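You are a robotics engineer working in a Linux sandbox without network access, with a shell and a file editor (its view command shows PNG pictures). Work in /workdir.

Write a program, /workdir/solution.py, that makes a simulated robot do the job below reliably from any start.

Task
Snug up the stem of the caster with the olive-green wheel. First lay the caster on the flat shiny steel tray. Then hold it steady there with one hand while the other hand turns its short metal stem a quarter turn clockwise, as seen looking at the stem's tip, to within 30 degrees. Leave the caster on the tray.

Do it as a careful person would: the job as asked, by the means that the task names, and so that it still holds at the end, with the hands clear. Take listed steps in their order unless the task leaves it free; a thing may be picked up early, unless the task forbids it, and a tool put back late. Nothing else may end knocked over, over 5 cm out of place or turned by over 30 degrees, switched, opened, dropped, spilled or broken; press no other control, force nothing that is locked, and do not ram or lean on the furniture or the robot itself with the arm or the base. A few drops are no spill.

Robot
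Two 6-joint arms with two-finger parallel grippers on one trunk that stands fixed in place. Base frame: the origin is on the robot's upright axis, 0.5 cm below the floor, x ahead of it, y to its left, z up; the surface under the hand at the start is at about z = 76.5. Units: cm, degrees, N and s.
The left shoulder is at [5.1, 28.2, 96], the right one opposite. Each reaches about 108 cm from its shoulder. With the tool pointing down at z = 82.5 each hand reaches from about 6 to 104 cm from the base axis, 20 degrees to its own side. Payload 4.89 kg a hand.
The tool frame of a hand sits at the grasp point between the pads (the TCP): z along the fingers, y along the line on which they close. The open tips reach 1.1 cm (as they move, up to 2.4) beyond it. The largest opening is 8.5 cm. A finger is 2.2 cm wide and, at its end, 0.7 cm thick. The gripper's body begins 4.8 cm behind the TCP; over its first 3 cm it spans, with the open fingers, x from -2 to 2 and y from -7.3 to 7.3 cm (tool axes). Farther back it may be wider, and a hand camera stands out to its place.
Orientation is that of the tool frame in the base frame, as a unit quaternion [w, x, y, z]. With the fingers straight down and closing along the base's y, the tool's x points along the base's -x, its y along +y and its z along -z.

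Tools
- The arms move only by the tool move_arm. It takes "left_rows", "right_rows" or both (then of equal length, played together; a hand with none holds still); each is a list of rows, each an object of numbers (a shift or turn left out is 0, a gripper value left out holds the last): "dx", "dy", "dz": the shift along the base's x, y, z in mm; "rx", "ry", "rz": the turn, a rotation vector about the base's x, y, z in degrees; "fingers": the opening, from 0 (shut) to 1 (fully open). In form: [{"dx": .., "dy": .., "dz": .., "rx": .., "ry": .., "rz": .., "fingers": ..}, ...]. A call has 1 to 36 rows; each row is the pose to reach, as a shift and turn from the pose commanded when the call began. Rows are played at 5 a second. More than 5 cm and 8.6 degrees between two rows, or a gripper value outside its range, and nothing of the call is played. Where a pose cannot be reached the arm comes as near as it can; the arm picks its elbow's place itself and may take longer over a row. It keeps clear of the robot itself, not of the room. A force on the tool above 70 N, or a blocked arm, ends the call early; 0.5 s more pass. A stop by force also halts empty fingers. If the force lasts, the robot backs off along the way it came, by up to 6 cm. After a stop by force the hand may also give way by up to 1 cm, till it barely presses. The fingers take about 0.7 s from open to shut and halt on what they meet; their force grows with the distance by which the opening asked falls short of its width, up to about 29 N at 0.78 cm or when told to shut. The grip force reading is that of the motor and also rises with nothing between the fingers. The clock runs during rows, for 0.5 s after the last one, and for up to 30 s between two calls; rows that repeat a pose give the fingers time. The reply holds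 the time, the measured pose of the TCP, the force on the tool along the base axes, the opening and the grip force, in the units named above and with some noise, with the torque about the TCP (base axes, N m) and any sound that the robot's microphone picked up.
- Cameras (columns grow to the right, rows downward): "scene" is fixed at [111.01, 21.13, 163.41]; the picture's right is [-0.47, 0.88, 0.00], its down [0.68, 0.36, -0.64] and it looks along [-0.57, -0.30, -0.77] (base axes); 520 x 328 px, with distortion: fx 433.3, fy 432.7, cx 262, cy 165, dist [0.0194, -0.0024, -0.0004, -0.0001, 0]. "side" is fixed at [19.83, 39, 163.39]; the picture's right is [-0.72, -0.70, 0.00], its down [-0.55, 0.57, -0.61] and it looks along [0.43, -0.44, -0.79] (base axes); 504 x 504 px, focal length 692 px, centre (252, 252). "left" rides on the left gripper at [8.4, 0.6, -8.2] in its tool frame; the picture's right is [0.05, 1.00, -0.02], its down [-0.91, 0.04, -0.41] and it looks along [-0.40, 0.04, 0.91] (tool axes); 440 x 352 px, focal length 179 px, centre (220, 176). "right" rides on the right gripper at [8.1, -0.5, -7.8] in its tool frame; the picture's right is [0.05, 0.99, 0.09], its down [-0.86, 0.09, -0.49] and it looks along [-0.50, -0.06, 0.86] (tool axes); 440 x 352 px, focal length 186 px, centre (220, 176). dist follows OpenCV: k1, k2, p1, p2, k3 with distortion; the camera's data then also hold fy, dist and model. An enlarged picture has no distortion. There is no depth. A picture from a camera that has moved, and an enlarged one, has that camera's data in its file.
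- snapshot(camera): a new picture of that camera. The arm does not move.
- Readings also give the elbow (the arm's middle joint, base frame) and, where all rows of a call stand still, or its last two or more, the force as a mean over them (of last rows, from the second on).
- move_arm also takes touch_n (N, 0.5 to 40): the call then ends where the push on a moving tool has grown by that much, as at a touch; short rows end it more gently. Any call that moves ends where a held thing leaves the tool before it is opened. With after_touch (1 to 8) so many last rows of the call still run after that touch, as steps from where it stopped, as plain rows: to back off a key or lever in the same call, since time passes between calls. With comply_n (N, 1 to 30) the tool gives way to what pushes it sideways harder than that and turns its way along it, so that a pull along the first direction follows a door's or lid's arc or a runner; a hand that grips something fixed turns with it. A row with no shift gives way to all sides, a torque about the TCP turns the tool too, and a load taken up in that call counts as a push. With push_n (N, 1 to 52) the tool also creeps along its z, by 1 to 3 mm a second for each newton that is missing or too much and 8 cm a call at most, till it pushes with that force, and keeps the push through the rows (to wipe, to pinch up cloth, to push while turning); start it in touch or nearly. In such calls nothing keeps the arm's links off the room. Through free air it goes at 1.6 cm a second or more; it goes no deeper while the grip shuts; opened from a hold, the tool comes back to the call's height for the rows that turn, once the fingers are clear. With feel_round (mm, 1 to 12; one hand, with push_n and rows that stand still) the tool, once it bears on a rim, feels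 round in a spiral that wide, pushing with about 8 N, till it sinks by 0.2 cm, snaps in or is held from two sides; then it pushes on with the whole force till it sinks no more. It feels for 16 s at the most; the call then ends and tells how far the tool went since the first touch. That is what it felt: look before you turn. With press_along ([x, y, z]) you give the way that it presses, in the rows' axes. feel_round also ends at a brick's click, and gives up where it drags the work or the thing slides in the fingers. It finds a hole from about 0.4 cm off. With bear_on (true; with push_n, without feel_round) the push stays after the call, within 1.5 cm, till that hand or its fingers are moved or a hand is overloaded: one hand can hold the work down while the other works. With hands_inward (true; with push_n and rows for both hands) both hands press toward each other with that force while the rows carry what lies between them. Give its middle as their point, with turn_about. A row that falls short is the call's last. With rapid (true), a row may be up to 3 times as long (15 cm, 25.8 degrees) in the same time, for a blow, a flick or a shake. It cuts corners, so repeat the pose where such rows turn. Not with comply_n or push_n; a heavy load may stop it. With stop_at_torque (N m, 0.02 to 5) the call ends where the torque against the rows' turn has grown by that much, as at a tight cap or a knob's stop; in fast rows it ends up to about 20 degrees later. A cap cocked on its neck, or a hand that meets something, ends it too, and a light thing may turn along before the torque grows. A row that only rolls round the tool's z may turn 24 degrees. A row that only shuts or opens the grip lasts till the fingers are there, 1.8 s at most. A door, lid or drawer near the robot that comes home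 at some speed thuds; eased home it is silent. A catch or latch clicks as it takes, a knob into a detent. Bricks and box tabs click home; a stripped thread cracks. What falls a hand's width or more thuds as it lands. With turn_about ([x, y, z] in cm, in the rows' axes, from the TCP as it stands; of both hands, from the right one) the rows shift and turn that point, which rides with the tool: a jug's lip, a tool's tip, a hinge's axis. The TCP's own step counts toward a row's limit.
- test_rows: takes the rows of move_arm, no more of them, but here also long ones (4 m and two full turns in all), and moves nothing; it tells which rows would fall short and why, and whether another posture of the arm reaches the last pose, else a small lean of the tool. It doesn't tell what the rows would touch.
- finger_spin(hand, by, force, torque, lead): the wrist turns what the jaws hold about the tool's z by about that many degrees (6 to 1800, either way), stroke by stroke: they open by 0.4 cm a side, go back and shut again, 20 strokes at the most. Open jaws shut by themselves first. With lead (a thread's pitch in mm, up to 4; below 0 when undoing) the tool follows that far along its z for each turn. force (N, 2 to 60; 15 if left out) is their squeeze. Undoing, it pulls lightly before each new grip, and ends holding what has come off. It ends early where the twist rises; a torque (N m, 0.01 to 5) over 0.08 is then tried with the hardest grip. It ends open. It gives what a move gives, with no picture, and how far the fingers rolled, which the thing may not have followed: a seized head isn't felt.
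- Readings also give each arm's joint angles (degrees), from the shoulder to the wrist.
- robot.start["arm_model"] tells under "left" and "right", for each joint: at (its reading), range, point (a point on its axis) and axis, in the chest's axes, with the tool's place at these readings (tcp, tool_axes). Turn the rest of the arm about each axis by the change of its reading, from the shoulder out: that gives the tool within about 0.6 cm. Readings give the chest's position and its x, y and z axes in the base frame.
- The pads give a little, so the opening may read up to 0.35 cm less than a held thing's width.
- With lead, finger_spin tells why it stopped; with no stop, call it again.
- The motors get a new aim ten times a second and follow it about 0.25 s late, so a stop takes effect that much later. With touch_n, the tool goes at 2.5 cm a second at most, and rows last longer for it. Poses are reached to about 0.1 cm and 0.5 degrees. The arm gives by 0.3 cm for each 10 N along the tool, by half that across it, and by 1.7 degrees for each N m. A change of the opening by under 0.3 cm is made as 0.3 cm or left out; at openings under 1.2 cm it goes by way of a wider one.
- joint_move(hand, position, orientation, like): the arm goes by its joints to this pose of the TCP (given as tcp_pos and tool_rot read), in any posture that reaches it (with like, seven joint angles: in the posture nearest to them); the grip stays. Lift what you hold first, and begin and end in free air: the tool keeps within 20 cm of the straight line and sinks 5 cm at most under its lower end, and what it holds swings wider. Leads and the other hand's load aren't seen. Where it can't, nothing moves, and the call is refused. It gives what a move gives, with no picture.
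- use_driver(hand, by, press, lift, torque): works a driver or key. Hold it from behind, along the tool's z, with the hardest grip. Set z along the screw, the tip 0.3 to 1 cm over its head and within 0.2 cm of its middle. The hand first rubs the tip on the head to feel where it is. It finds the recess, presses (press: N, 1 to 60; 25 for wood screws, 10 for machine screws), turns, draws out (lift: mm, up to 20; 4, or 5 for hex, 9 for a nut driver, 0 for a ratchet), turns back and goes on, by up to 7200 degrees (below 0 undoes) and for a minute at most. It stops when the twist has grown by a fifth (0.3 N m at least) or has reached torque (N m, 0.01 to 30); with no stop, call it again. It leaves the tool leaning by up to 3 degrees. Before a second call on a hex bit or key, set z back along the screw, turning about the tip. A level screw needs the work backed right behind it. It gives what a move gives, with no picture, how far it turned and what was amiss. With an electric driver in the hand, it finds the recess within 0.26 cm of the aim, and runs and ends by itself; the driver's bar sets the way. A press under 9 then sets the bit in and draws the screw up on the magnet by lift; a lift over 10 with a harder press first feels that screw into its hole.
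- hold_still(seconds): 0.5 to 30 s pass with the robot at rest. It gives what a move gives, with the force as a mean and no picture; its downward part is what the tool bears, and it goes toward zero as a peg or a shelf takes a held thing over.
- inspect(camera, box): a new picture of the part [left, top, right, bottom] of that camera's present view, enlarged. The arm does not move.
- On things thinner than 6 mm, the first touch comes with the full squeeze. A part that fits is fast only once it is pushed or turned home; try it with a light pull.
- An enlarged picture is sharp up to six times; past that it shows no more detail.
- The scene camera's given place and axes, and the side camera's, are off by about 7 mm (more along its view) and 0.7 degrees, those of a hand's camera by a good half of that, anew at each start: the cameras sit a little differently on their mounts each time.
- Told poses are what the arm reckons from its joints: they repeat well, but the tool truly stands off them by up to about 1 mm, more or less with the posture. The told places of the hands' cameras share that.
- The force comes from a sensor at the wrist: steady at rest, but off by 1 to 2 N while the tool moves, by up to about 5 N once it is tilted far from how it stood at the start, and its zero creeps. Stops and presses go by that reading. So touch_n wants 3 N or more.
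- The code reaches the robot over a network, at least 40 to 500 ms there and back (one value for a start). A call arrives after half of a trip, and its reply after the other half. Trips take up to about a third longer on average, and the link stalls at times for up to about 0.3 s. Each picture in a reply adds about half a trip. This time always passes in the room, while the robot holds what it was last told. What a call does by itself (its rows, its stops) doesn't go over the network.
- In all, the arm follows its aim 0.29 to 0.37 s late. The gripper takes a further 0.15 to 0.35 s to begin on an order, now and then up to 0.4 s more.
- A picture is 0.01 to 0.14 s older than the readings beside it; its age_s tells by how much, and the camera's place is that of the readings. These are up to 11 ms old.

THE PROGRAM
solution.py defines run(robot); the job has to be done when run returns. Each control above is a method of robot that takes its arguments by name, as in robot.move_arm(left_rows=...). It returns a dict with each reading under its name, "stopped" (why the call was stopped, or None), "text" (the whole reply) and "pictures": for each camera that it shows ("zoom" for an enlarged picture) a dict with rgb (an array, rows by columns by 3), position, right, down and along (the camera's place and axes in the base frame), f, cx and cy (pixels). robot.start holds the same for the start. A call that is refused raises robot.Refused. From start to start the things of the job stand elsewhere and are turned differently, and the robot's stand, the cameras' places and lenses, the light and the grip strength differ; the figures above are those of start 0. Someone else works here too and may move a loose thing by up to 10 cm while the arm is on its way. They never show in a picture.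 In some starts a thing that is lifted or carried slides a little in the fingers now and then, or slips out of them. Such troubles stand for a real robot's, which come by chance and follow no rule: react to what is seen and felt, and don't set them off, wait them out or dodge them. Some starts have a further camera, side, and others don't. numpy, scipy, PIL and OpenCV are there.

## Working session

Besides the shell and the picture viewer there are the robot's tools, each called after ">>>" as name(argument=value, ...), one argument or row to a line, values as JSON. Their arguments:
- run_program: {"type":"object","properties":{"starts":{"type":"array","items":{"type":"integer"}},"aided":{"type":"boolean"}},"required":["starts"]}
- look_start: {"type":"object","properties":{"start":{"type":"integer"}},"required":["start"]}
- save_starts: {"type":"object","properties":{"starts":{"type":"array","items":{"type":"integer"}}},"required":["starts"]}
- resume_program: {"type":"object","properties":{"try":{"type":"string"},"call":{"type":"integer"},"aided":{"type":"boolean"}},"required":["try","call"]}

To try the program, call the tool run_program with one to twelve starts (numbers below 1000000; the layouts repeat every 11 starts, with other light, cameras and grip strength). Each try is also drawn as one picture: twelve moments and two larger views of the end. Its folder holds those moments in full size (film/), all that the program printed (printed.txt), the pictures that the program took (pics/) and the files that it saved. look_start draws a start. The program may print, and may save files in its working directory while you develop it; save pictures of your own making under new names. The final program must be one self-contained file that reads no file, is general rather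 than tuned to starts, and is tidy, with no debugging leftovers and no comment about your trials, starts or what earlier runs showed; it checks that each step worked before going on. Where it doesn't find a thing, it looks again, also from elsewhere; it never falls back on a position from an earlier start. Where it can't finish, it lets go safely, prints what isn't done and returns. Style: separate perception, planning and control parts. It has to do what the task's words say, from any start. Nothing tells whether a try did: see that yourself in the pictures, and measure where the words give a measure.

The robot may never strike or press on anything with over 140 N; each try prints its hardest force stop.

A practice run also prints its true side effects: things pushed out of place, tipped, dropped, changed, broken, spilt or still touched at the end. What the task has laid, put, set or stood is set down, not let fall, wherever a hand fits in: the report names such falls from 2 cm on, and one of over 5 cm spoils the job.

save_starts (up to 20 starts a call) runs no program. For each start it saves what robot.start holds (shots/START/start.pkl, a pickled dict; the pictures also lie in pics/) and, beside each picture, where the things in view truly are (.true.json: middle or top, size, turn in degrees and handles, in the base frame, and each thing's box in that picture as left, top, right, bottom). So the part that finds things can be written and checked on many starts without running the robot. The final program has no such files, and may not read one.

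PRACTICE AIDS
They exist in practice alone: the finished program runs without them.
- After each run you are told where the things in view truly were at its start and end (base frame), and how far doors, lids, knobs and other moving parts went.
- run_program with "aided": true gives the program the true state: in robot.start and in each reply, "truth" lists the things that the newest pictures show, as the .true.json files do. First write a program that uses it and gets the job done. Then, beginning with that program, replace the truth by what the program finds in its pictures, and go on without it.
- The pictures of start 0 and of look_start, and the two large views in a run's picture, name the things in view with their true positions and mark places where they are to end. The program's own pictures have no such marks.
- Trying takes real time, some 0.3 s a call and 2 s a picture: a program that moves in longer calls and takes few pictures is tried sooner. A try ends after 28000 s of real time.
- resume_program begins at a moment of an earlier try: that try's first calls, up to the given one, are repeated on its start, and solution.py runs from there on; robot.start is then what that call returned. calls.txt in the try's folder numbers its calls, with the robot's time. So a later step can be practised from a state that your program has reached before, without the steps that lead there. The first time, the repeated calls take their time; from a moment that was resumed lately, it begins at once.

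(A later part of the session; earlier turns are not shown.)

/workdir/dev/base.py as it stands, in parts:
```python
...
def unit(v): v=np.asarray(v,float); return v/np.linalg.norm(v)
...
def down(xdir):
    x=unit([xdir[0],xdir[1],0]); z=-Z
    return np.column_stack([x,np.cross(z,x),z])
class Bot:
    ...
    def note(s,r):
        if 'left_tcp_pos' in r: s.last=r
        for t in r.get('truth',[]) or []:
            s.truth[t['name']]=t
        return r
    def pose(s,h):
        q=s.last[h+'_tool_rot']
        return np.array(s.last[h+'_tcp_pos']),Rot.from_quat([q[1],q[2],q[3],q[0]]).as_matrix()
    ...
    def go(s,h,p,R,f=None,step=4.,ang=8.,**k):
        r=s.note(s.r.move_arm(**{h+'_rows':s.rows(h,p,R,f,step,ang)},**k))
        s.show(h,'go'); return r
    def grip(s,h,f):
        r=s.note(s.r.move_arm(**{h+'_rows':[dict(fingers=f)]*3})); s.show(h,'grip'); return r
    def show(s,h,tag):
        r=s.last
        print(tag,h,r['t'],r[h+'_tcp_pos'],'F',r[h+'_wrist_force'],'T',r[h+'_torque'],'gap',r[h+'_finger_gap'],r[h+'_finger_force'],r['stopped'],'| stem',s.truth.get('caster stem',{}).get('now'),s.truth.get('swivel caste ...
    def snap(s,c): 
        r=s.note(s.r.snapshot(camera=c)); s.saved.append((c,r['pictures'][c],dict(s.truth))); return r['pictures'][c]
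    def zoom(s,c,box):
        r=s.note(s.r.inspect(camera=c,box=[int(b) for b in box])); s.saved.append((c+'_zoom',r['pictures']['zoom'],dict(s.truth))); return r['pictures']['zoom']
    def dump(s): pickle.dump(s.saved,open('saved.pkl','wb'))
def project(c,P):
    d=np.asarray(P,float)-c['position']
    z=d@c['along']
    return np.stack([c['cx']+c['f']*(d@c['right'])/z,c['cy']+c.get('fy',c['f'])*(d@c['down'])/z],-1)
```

>>> run_program(
  starts=[0],
  aided=true,
)

```text
start 0: the program ran to its end; ended at 13 s after 13 calls; force stops 0; side effects: none; picture: runs/002_start0/film.png
truly, at the start (base frame, cm): swivel caster middle [52.6, 5.4, 79.5], turned 1.0 degrees; steel tray inside top [76.9, -11.7, 76.7], turned 122.0 degrees; caster stem middle [51.8, 11.8, 79.5], turned to 0.0 degrees (shut 0.0, open 360.0); agitator cap bag middle [50.4, -31.0, 77.0], turned -85.0 degrees; agitator cap bag middle [55.4, -41.0, 77.0], turned -94.0 degrees; fifty cent push bar middle [74.5, -33.3, 78.4], slid to -0.0 (shut 0.0, open 5.8); fifty cent coin slide middle [78.3, -33.7, 79.7], turned -96.0 degrees; caster wheel middle [55.1, 1.8, 79.5], turned to -0.0 degrees (shut 0.0, open 360.0); sale box middle [78.5, 47.4, 82.5], turned -103.0 degrees; seventy-five cent push bar middle [73.7, -43.9, 78.4], slid to -0.0 (shut 0.0, open 5.8); steel tray middle [76.9, -11.7, 77.0], turned 122.0 degrees; seventy-five cent coin slide middle [77.6, -44.1, 79.7], turned -93.0 degrees; microfibre cloth middle [48.2, 48.2, 76.8], its own corners [[38.1, 59.2, 76.8], [37.1, 38.8, 76.8], [57.6, 37.6, 76.8], [58.7, 58.0, 76.9]], 100% lying open; agitator cap bag middle [50.3, -50.4, 77.4], turned -105.0 degrees; clutch spring bag middle [67.8, -57.3, 77.5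], turned -94.0 degrees; drive block bag middle [74.6, -57.4, 77.7], turned -94.0 degrees
truly, at the end (base frame, cm): swivel caster middle [52.6, 5.4, 79.5], turned 1.0 degrees; steel tray inside top [76.9, -11.7, 76.7], turned 122.0 degrees; caster stem middle [51.8, 11.8, 79.5], turned to 0.0 degrees (shut 0.0, open 360.0); caster wheel middle [55.1, 1.8, 79.5], turned to -0.0 degrees (shut 0.0, open 360.0); agitator cap bag middle [50.4, -31.0, 77.0], turned -85.0 degrees; agitator cap bag middle [55.4, -41.0, 77.0], turned -94.0 degrees; fifty cent push bar middle [74.5, -33.3, 78.4], slid to -0.0 (shut 0.0, open 5.8); microfibre cloth middle [48.2, 48.2, 76.8], its own corners [[38.1, 59.2, 76.8], [37.1, 38.8, 76.8], [57.6, 37.6, 76.8], [58.7, 58.0, 76.9]], 100% lying open; fifty cent coin slide middle [78.3, -33.7, 79.7], turned -96.0 degrees; seventy-five cent push bar middle [73.7, -43.9, 78.4], slid to -0.0 (shut 0.0, open 5.8); steel tray middle [76.9, -11.7, 77.0], turned 122.0 degrees; seventy-five cent coin slide middle [77.6, -44.1, 79.7], turned -93.0 degrees; agitator cap bag middle [50.3, -50.4, 77.4], turned -105.0 degrees; sale box middle [78.5, 47.4, 82.5], turned -103.0 degrees; clutch spring bag middle [67.8, -57.3, 77.5], turned -94.0 degrees; drive block bag middle [74.6, -57.4, 77.7], turned -94.0 degrees
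truly, parts that move: caster stem turns from 0 (shut) to 360 (open) degrees: 0 at the start, 0 to 0 on the way, 0 at the end; fifty cent push bar slides from 0 (shut) to 58 (open) mm: -0 at the start, -0 to -0 on the way, -0 at the end; caster wheel turns from 0 (shut) to 360 (open) degrees: -0 at the start, -0 to -0 on the way, -0 at the end; seventy-five cent push bar slides from 0 (shut) to 58 (open) mm: -0 at the start, -0 to -0 on the way, -0 at the end
<class 'list'> ['Refused', 'start']
go left 2.0 [57.77, 6.15, 92.55] F [0.0, -1.2, 0.0] T [0.15, 0.02, -0.04] gap 8.51 0.1 None | stem 0.0 [52.6, 5.4, 79.5] 1.0 0
t: 2.0
left_tcp_pos: [57.77, 6.15, 92.55]
left_tool_rot: [-0.208, 0.001, 0.978, 0.002]
left_wrist_force: [0.0, -1.2, 0.0]
left_torque: [0.15, 0.02, -0.04]
left_finger_gap: 8.51
left_finger_force: 0.1
left_joint angles: [19.4, 34.0, 0.0, 75.0, 86.1, 82.4, 17.8]
left_elbow: [28.21, 33.4, 131.21]
right_tcp_pos: [57.96, -25.92, 102.61]
right_tool_rot: [0.0, 0.0, 1.0, 0.0]
right_wrist_force: [0.0, 0.0, 0.0]
right_torque: [-0.01, -0.01, 0.0]
right_finger_gap: 8.51
right_finger_force: 0.1
right_joint angles: [2.9, 7.0, 0.0, 99.8, 106.8, 90.0, 2.9]
right_elbow: [11.22, -41.0, 138.18]
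left joints allow a turn about the tool's z of: [190.0, -150.0]
chest position: [0.01, -0.02, 96.01]
chest axes: [[1.0, -0.0001, -0.0001], [0.0001, 1.0, 0.0001], [0.0001, -0.0001, 1.0]] ['stopped', 'text', 't', 'left_tcp_pos', 'left_tool_rot', 'left_wrist_force', 'left_torque', 'left_finger_gap', 'left_finger_force', 'left_joint angles', 'left_elbow', 'right_tcp_pos', 'right_tool_rot', 'right_wrist_force', 'right_torque', 'right_finger_gap', 'right_finger_force', 'right_joint angles', 'right_elbow', "left joints allow a turn about the tool's z of", 'chest position', 'chest axes', 'truth', 'pictures'] []
go left 3.8 [56.08, 11.25, 88.6] F [0.4, -1.1, 0.2] T [0.14, 0.05, -0.05] gap 8.51 0.0 None | stem 0.0 [52.6, 5.4, 79.5] 1.0 0
go left 6.8 [44.61, 11.14, 88.98] F [-1.5, 0.2, 0.2] T [-0.03, -0.16, -0.02] gap 8.51 0.1 None | stem 0.0 [52.6, 5.4, 79.5] 1.0 0
go left 10.6 [51.82, 11.75, 94.46] F [-0.5, -1.1, 0.4] T [0.16, -0.06, -0.03] gap 8.51 0.1 None | stem 0.0 [52.6, 5.4, 79.5] 1.0 0
go left 12.4 [51.09, 19.13, 88.97] F [1.2, -0.2, -0.2] T [0.0, 0.2, -0.1] gap 8.51 0.1 None | stem 0.0 [52.6, 5.4, 79.5] 1.0 0
```

```bash
cd /workdir; ls -R runs/002_start0; cat runs/002_start0/calls.txt; cat > dev/mont.py <<'E'
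import sys
from PIL import Image
def mont(files,out='/workdir/tmp/m.png',cols=3,w=520):
    ims=[Image.open(f).convert('RGB') if isinstance(f,str) else Image.fromarray(f) for f in files]
    ims=[i.resize((w,int(i.height*w/i.width)),Image.BICUBIC) for i in ims]
    h=max(i.height for i in ims); rows=(len(ims)+cols-1)//cols
    W=Image.new('RGB',(w*cols,h*rows))
    for k,i in enumerate(ims): W.paste(i,(w*(k%cols),h*(k//cols)))
    W.save(out)
if __name__=='__main__': mont(sys.argv[3:],cols=int(sys.argv[1]),w=int(sys.argv[2]))
E
python3 dev/mont.py 2 700 runs/002_start0/pics/*zoom*.png; cat runs/002_start0/pics/*zoom*.json
```

```text
runs/002_start0:
calls.txt
film
film.png
pics
printed.txt
saved.pkl
solution.py

runs/002_start0/film:
00_0s.png
01_0s.png
02_7s.png
03_7s.png
04_7s.png
05_7s.png
06_12s.png
07_12s.png
08_12s.png
09_12s.png
10_13s.png
11_13s.png

runs/002_start0/pics:
000_left.json
000_left.png
000_right.json
000_right.png
000_scene.json
000_scene.png
000_side.json
000_side.png
002_left.json
002_left.png
003_zoom.json
003_zoom.png
005_left.json
005_left.png
006_zoom.json
006_zoom.png
009_left.json
009_left.png
010_zoom.json
010_zoom.png
014_left.json
014_left.png
015_zoom.json
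015_zoom.png
1 2.0 s move_arm
2 2.2 s snapshot
3 2.4 s inspect
4 3.8 s move_arm
5 4.0 s snapshot
6 4.2 s inspect
7 6.8 s move_arm
8 7.0 s snapshot
9 7.2 s inspect
10 10.6 s move_arm
11 12.4 s move_arm
12 12.6 s snapshot
13 12.9 s inspect
{"position": [53.43, 6.79, 103.51], "right": [-0.0383, 0.9986, 0.0379], "down": [0.9992, 0.0383, 0.0004], "along": [-0.0011, 0.0379, -0.9993], "f": 449.1, "cx": 237.6, "cy": 176.0, "age_s": 0.026}{"position": [51.77, 11.8, 99.6], "right": [-0.0382, 0.9986, 0.0379], "down": [0.9992, 0.0382, 0.0006], "along": [-0.0008, 0.0379, -0.9993], "f": 785.9, "cx": 250.8, "cy": 176.0, "age_s": 0.04}{"position": [32.97, 11.59, 90.91], "right": [-0.0621, 0.9979, -0.0216], "down": [0.516, 0.0507, 0.855], "along": [0.8543, 0.0419, -0.5181], "f": 483.6, "cx": 303.9, "cy": 181.4, "age_s": 0.054}{"position": [51.53, 30.75, 90.9], "right": [0.9978, 0.0642, -0.0162], "down": [0.047, -0.5148, 0.856], "along": [0.0466, -0.8549, -0.5167], "f": 628.7, "cx": 244.6, "cy": 179.5, "age_s": 0.025}
```

View /workdir/tmp/m.png

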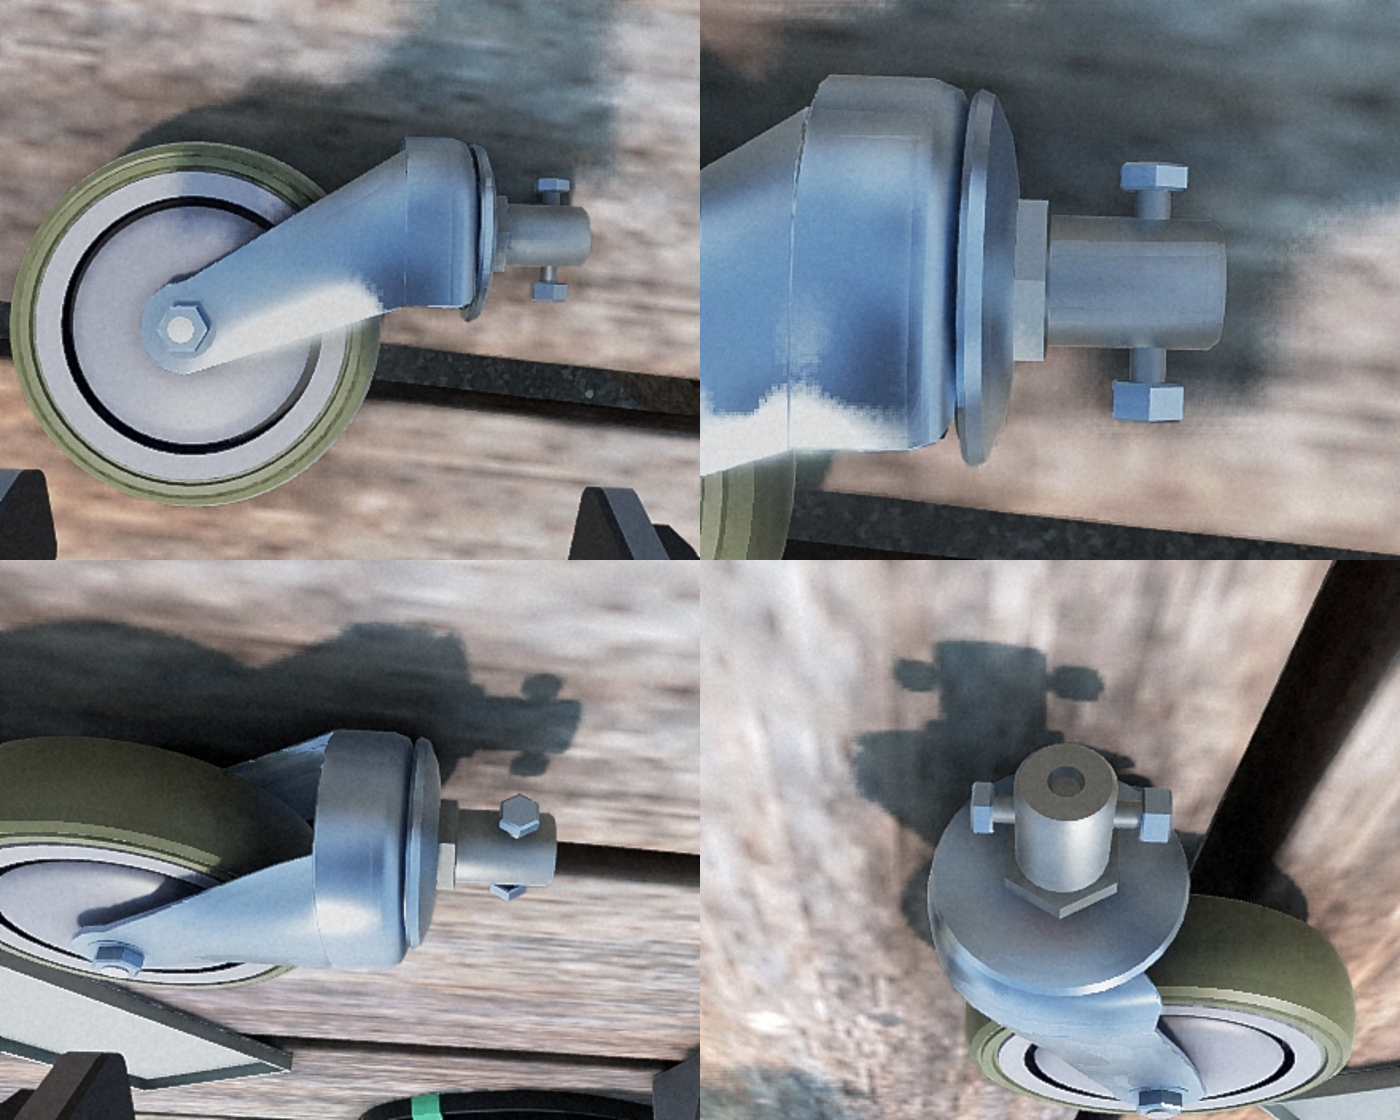

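View /workdir/runs/002_start0/film.png

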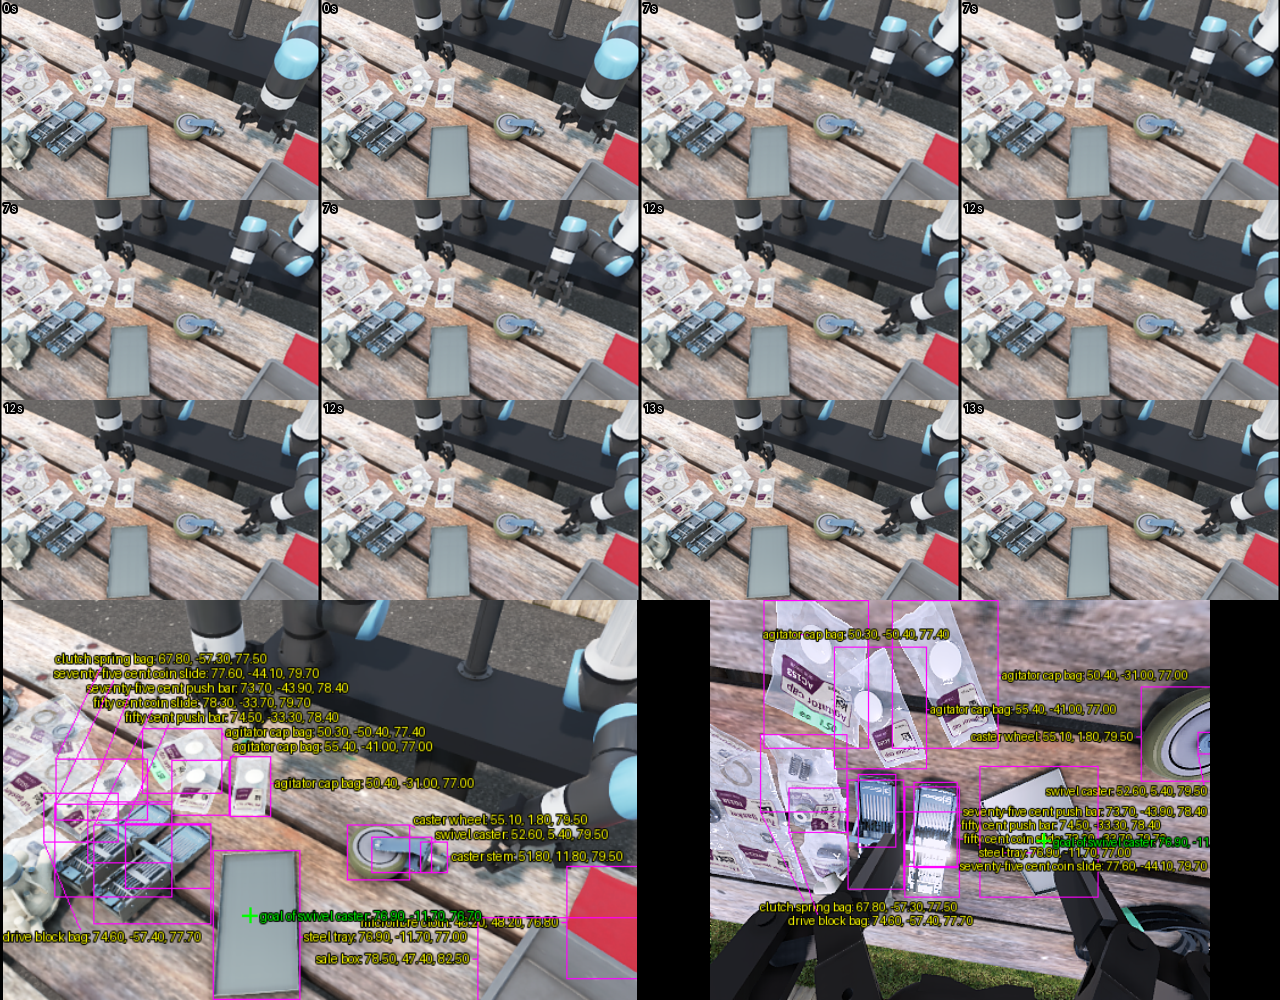

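```bash
cd /workdir; cat > tmp/rect.py <<'E'
import sys; sys.path.insert(0,'dev')
from base import *; import cv2
from mont import mont
S=pickle.load(open('runs/002_start0/saved.pkl','rb'))
W=np.array([55.1,1.8,79.5]); a=unit([-0.012,1,0]); v=np.cross(Z,a)
out=[]
for k,h in [(1,0),(1,1.6),(1,2.4),(3,0)]:
    c=S[k][1]
    u,w=np.meshgrid(np.arange(-6,14,.025),np.arange(8,-6,-.025))
    P=W+u[...,None]*a+w[...,None]*v+Z*h
    m=project(c,P).astype(np.float32)
    im=cv2.remap(c['rgb'],m[...,0]-.5,m[...,1]-.5,cv2.INTER_CUBIC)
    for i in range(-6,14):
        im[::3,int((i+6)*40)]=(255,255,0); cv2.putText(im,str(i),((i+6)*40+2,12),0,.4,(255,0,0))
    for j in range(-5,8):
        im[int((8-j)*40),::3]=(255,255,0); cv2.putText(im,str(j),(2,(8-j)*40-2),0,.4,(255,0,0))
    out.append(im)
mont(out,cols=2,w=800)
E
python3 tmp/rect.py
```

```text
(no output)
```

View /workdir/tmp/m.png

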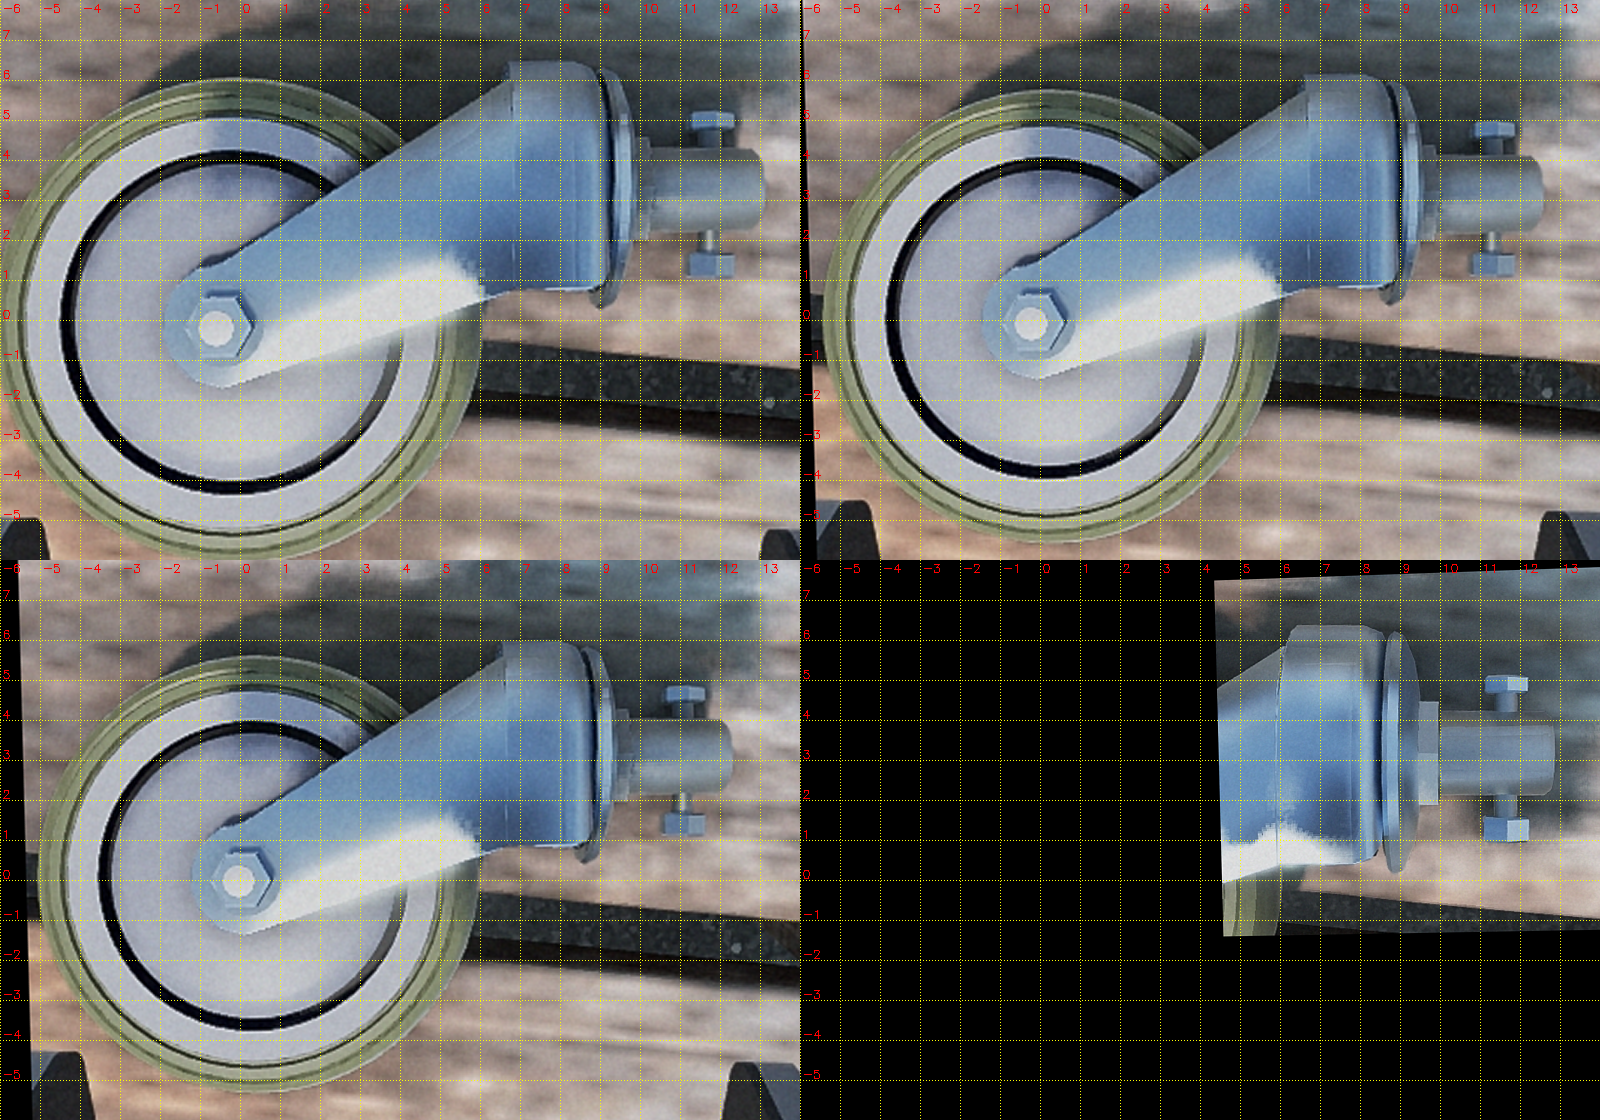

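```bash
cd /workdir; cat dev/base.py > solution.py; cat >> solution.py <<'E'
def run(robot):
    b=Bot(robot)
    def frame():
        W=np.array(b.truth['caster wheel']['centre']); a=unit(b.truth['caster stem']['axis']); a[2]=0; a=unit(a)
        return W,a,np.cross(Z,a)
    W,a,v=frame()
    P=lambda u,w,z: W+a*u+v*w+Z*z
    h='right'
    R=down(-a)
    b.go(h,P(3,2,9),R,f=0)
    for u,w in [(0,-9),(0,0),(2.5,1.1),(4.5,2.2),(7.3,3.2)]:
        b.go(h,P(u,w,7),R)
        print(u,w); b.go(h,P(u,w,-3),R,touch_n=3,step=.3)
        print('z',b.pose(h)[0][2]-W[2])
        b.go(h,P(u,w,7),R)
    b.snap(h); W,a,v=frame(); R=down(-a)
    b.go(h,P(11.6,3.15,7),R,f=.8)
    b.go(h,P(11.6,3.15,.5),R,touch_n=5)
    b.grip(h,0); b.snap(h); b.show(h,'bolt')
    b.grip(h,1)
    b.go(h,P(11.6,3.15,7),R)
    W,a,v=frame(); R=down(-a)
    b.go(h,P(7.3,3.5,7),R)
    b.go(h,P(7.3,3.5,.3),R,touch_n=5)
    b.note(robot.hold_still(seconds=1)); b.show(h,'zero')
    b.grip(h,0); b.snap(h); b.show(h,'crown')
    b.go(h,P(7.3,3.5,2.3),R,step=.5)
    b.note(robot.hold_still(seconds=1)); c=b.snap('side'); b.show(h,'lifted')
    u=project(c,P(4,2,2)); b.zoom('side',[u[0]-90,u[1]-90,u[0]+90,u[1]+90])
    b.note(robot.hold_still(seconds=5)); b.snap(h); b.show(h,'lifted')
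    print(b.truth['caster wheel'],b.truth['caster stem'])
    b.go(h,P(7.3,3.5,.3),R,step=.5)
    b.grip(h,1)
    b.go(h,P(7.3,3.5,8),R)
    b.dump()
E
```

```text
(no output)
```

>>> run_program(
  starts=[0],
  aided=true,
)

```text
start 0: the program ran to its end; ended at 67 s after 37 calls; force stops 0; side effects: none; picture: runs/003_start0/film.png
truly, at the start (base frame, cm): swivel caster middle [52.6, 5.4, 79.5], turned 1.0 degrees; steel tray inside top [76.9, -11.7, 76.7], turned 122.0 degrees; caster stem middle [51.8, 11.8, 79.5], turned to 0.0 degrees (shut 0.0, open 360.0); agitator cap bag middle [50.4, -31.0, 77.0], turned -85.0 degrees; agitator cap bag middle [55.4, -41.0, 77.0], turned -94.0 degrees; fifty cent push bar middle [74.5, -33.3, 78.4], slid to -0.0 (shut 0.0, open 5.8); fifty cent coin slide middle [78.3, -33.7, 79.7], turned -96.0 degrees; caster wheel middle [55.1, 1.8, 79.5], turned to -0.0 degrees (shut 0.0, open 360.0); sale box middle [78.5, 47.4, 82.5], turned -103.0 degrees; seventy-five cent push bar middle [73.7, -43.9, 78.4], slid to -0.0 (shut 0.0, open 5.8); steel tray middle [76.9, -11.7, 77.0], turned 122.0 degrees; seventy-five cent coin slide middle [77.6, -44.1, 79.7], turned -93.0 degrees; microfibre cloth middle [48.2, 48.2, 76.8], its own corners [[38.1, 59.2, 76.8], [37.1, 38.8, 76.8], [57.6, 37.6, 76.8], [58.7, 58.0, 76.9]], 100% lying open; agitator cap bag middle [50.3, -50.4, 77.4], turned -105.0 degrees; clutch spring bag middle [67.8, -57.3, 77.5], turned -94.0 degrees; drive block bag middle [74.6, -57.4, 77.7], turned -94.0 degrees
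truly, at the end (base frame, cm): swivel caster middle [52.7, 5.5, 79.5], turned 0.0 degrees; steel tray inside top [76.9, -11.7, 76.7], turned 122.0 degrees; caster stem middle [52.0, 12.0, 79.5], turned to -0.7 degrees (shut 0.0, open 360.0); caster wheel middle [55.2, 2.0, 79.5], turned to 0.4 degrees (shut 0.0, open 360.0); sale box middle [78.5, 47.4, 82.5], turned -103.0 degrees; steel tray middle [76.9, -11.7, 77.0], turned 122.0 degrees; microfibre cloth middle [48.2, 48.2, 76.8], its own corners [[38.1, 59.2, 76.8], [37.1, 38.8, 76.8], [57.6, 37.6, 76.8], [58.7, 58.0, 76.9]], 100% lying open; agitator cap bag middle [50.4, -31.0, 77.0], turned -85.0 degrees
truly, parts that move: caster stem turns from 0 (shut) to 360 (open) degrees: 0 at the start, -0.7 to 0 on the way, -0.7 at the end; fifty cent push bar slides from 0 (shut) to 58 (open) mm: -0 at the start, -0 to -0 on the way, -0 at the end; caster wheel turns from 0 (shut) to 360 (open) degrees: -0 at the start, -0 to 0.5 on the way, 0.4 at the end; seventy-five cent push bar slides from 0 (shut) to 58 (open) mm: -0 at the start, -0 to -0 on the way, -0 at the end
p 6.84 0.1 None | stem 0.0 [52.6, 5.5, 79.5] 0.0 0
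go right 36.1 [51.82, 13.63, 80.09] F [0.2, -0.4, 0.8] T [0.05, 0.03, -0.01] gap 6.84 0.1 None | stem 0.0 [52.6, 5.5, 79.5] 0.0 0
grip right 38.8 [51.83, 13.59, 80.11] F [0.0, -0.1, 0.4] T [0.01, 0.02, -0.01] gap 4.2 29.0 None | stem -0.7 [52.6, 5.5, 79.5] 0.0 0
bolt right 38.8 [51.83, 13.59, 80.11] F [0.0, -0.1, 0.4] T [0.01, 0.02, -0.01] gap 4.2 29.0 None | stem -0.7 [52.6, 5.5, 79.5] 0.0 0
grip right 41.1 [51.83, 13.59, 80.11] F [-0.2, 0.0, 0.2] T [-0.01, -0.03, -0.01] gap 8.47 0.1 None | stem -0.6 [52.6, 5.5, 79.5] 0.0 0
go right 42.4 [51.82, 13.6, 86.42] F [0.5, -0.2, -0.3] T [0.01, 0.07, -0.02] gap 8.47 0.0 None | stem -0.6 [52.6, 5.5, 79.5] 0.0 0
go right 43.7 [51.67, 9.27, 86.51] F [0.2, -0.1, 0.1] T [0.01, 0.05, -0.01] gap 8.47 0.0 None | stem -0.6 [52.6, 5.5, 79.5] 0.0 0
go right 47.2 [51.59, 9.31, 79.84] F [-0.2, 0.2, 0.3] T [-0.03, -0.04, 0.0] gap 8.47 0.2 None | stem -0.6 [52.6, 5.5, 79.5] 0.0 0
zero right 48.9 [51.59, 9.32, 79.86] F [0.1, -0.2, 0.5] T [0.02, 0.0, 0.01] gap 8.47 0.1 None | stem -0.6 [52.6, 5.5, 79.5] 0.0 0
grip right 50.9 [51.57, 9.33, 79.86] F [-0.1, -0.2, 0.5] T [0.05, -0.04, 0.02] gap 5.53 28.4 None | stem -0.6 [52.7, 5.5, 79.5] 0.0 0
crown right 50.9 [51.57, 9.33, 79.86] F [-0.1, -0.2, 0.5] T [0.05, -0.04, 0.02] gap 5.53 28.4 None | stem -0.6 [52.7, 5.5, 79.5] 0.0 0
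go right 52.9 [51.64, 9.27, 81.71] F [0.0, 0.2, -8.6] T [0.22, 0.16, -0.01] gap 5.53 28.2 None | stem -0.6 [52.7, 5.5, 81.3] 0.0 2
lifted right 54.5 [51.63, 9.28, 81.74] F [0.3, -0.4, -8.8] T [0.32, 0.2, -0.01] gap 5.53 28.7 None | stem -0.6 [52.7, 5.5, 81.3] 0.0 1
lifted right 60.8 [51.63, 9.28, 81.74] F [-0.1, -0.3, -8.8] T [0.3, 0.14, -0.01] gap 5.53 28.5 None | stem -0.6 [52.7, 5.5, 81.3] 0.0 1
{'name': 'caster wheel', 'centre': [55.2, 1.9, 81.2], 'moves': 'turns', 'axis': [0.01, -0.02, 1.0], 'pivot': [55.2, 1.9, 81.2], 'now': 0.5, 'shut_open': [0.0, 360.0]} {'name': 'caster stem', 'centre': [52.0, 11.9, 81.5], 'moves': 'turns', 'axis': [0.0, 1.0, 0.02], 'pivot': [52.0, 10.4, 81.4], 'now': -0.6, 'shut_open': [0.0, 360.0]}
go right 62.7 [51.62, 9.29, 79.98] F [0.1, -0.2, -4.1] T [-0.08, 0.07, -0.04] gap 5.53 28.2 None | stem -0.6 [52.7, 5.5, 79.6] 0.0 1
grip right 65.2 [51.6, 9.29, 79.98] F [0.4, 0.0, 0.6] T [-0.02, 0.03, 0.0] gap 8.47 0.0 None | stem -0.7 [52.7, 5.5, 79.5] 0.0 0
go right 66.5 [51.56, 9.23, 87.37] F [0.3, -0.2, -0.3] T [0.0, 0.04, -0.02] gap 8.47 0.1 None | stem -0.7 [52.7, 5.5, 79.5] 0.0 0
```

```bash
cd /workdir; head -32 runs/003_start0/printed.txt; ls runs/003_start0/pics; python3 dev/mont.py 2 700 $(ls runs/003_start0/pics/*.png | tail -6)
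```

```text
go right 3.2 [53.05, 4.78, 88.45] F [0.2, -0.4, 0.1] T [0.06, 0.0, -0.01] gap 0.0 21.1 None | stem 0.0 [52.6, 5.4, 79.5] 1.0 0
go right 4.7 [64.1, 1.85, 86.56] F [0.0, 0.2, -0.2] T [-0.04, 0.0, -0.01] gap 0.0 21.5 None | stem 0.0 [52.6, 5.4, 79.5] 1.0 0
0 -9
go right 11.0 [64.1, 1.93, 78.86] F [0.1, -0.1, 1.1] T [0.04, 0.0, 0.0] gap 0.0 21.8 stopped in row 28 (right hand): the force on the tool changed by as much as was asked; the commanded pose now lies on the row's line, as far along as the tool got | stem 0.0 [52.6, 5.4, 79.5] 1.0 0
z -0.6400000000000006
go right 12.2 [64.12, 1.85, 86.49] F [0.3, -0.2, 0.0] T [0.02, 0.03, -0.02] gap 0.0 21.1 None | stem 0.0 [52.6, 5.4, 79.5] 1.0 0
go right 13.7 [55.06, 1.78, 86.47] F [0.4, 0.0, 0.2] T [-0.01, 0.08, -0.01] gap 0.0 21.7 None | stem 0.0 [52.6, 5.4, 79.5] 1.0 0
0 0
go right 16.0 [55.1, 1.81, 84.88] F [-0.4, -0.1, 1.9] T [0.0, 0.01, 0.01] gap 0.0 21.3 stopped in row 8 (right hand): the force on the tool changed by as much as was asked; the commanded pose now lies on the row's line, as far along as the tool got | stem 0.0 [52.6, 5.4, 79.5] 1.0 0
z 5.3799999999999955
go right 17.1 [55.1, 1.81, 86.51] F [0.2, 0.4, 0.0] T [-0.08, 0.02, -0.02] gap 0.0 21.4 None | stem 0.0 [52.6, 5.4, 79.5] 1.0 0
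go right 18.1 [53.95, 4.27, 86.5] F [0.5, -0.2, -0.1] T [0.04, 0.07, -0.02] gap 0.0 21.3 None | stem 0.0 [52.6, 5.4, 79.5] 1.0 0
2.5 1.1
go right 20.6 [53.99, 4.27, 84.63] F [-0.5, -0.2, 1.5] T [-0.02, -0.01, 0.0] gap 0.0 21.1 stopped in row 9 (right hand): the force on the tool changed by as much as was asked; the commanded pose now lies on the row's line, as far along as the tool got | stem 0.0 [52.6, 5.4, 79.5] 1.0 0
z 5.1299999999999955
go right 21.6 [53.96, 4.29, 86.47] F [0.3, -0.1, -0.6] T [0.0, 0.04, -0.01] gap 0.0 21.4 None | stem 0.0 [52.6, 5.4, 79.5] 1.0 0
go right 22.6 [52.89, 6.33, 86.53] F [0.2, 0.0, -0.1] T [0.01, 0.02, -0.01] gap 0.0 21.5 None | stem 0.0 [52.6, 5.4, 79.5] 1.0 0
4.5 2.2
go right 24.9 [52.87, 6.32, 84.81] F [-0.2, -0.1, 1.4] T [-0.03, 0.02, -0.01] gap 0.0 19.0 stopped in row 8 (right hand): the force on the tool changed by as much as was asked; the commanded pose now lies on the row's line, as far along as the tool got | stem 0.0 [52.6, 5.4, 79.5] 1.0 0
z 5.310000000000002
go right 26.0 [52.82, 6.27, 86.49] F [0.4, -0.3, 0.1] T [0.02, 0.07, -0.01] gap 0.0 21.0 None | stem 0.0 [52.6, 5.4, 79.5] 0.0 0
go right 27.2 [51.84, 9.08, 86.47] F [0.1, -0.5, -0.4] T [0.06, 0.0, -0.02] gap 0.0 21.0 None | stem 0.0 [52.6, 5.4, 79.5] 0.0 0
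7.3 3.2
go right 29.4 [51.91, 9.1, 84.91] F [0.3, 0.0, 1.9] T [-0.06, 0.06, -0.02] gap 0.0 19.8 stopped in row 8 (right hand): the force on the tool changed by as much as was asked; the commanded pose now lies on the row's line, as far along as the tool got | stem 0.0 [52.6, 5.5, 79.5] 0.0 0
z 5.409999999999997
go right 30.4 [51.8, 9.03, 86.48] F [0.6, 0.0, -0.6] T [-0.03, 0.08, -0.02] gap 0.0 21.6 None | stem 0.0 [52.6, 5.5, 79.5] 0.0 0
go right 32.7 [51.8, 13.56, 86.44] F [0.4, -0.2, 0.2] T [0.02, 0.03, -0.01] gap 6.84 0.1 None | stem 0.0 [52.6, 5.5, 79.5] 0.0 0
go right 36.1 [51.82, 13.63, 80.09] F [0.2, -0.4, 0.8] T [0.05, 0.03, -0.01] gap 6.84 0.1 None | stem 0.0 [52.6, 5.5, 79.5] 0.0 0
grip right 38.8 [51.83, 13.59, 80.11] F [0.0, -0.1, 0.4] T [0.01, 0.02, -0.01] gap 4.2 29.0 None | stem -0.7 [52.6, 5.5, 79.5] 0.0 0
bolt right 38.8 [51.83, 13.59, 80.11] F [0.0, -0.1, 0.4] T [0.01, 0.02, -0.01] gap 4.2 29.0 None | stem -0.7 [52.6, 5.5, 79.5] 0.0 0
grip right 41.1 [51.83, 13.59, 80.11] F [-0.2, 0.0, 0.2] T [-0.01, -0.03, -0.01] gap 8.47 0.1 None | stem -0.6 [52.6, 5.5, 79.5] 0.0 0
go right 42.4 [51.82, 13.6, 86.42] F [0.5, -0.2, -0.3] T [0.01, 0.07, -0.02] gap 8.47 0.0 None | stem -0.6 [52.6, 5.5, 79.5] 0.0 0
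000_left.json
000_left.png
000_right.json
000_right.png
000_scene.json
000_scene.png
000_side.json
000_side.png
021_right.json
021_right.png
027_right.json
027_right.png
035_right.json
035_right.png
039_side.json
039_side.png
040_zoom.json
040_zoom.png
043_right.json
043_right.png
```

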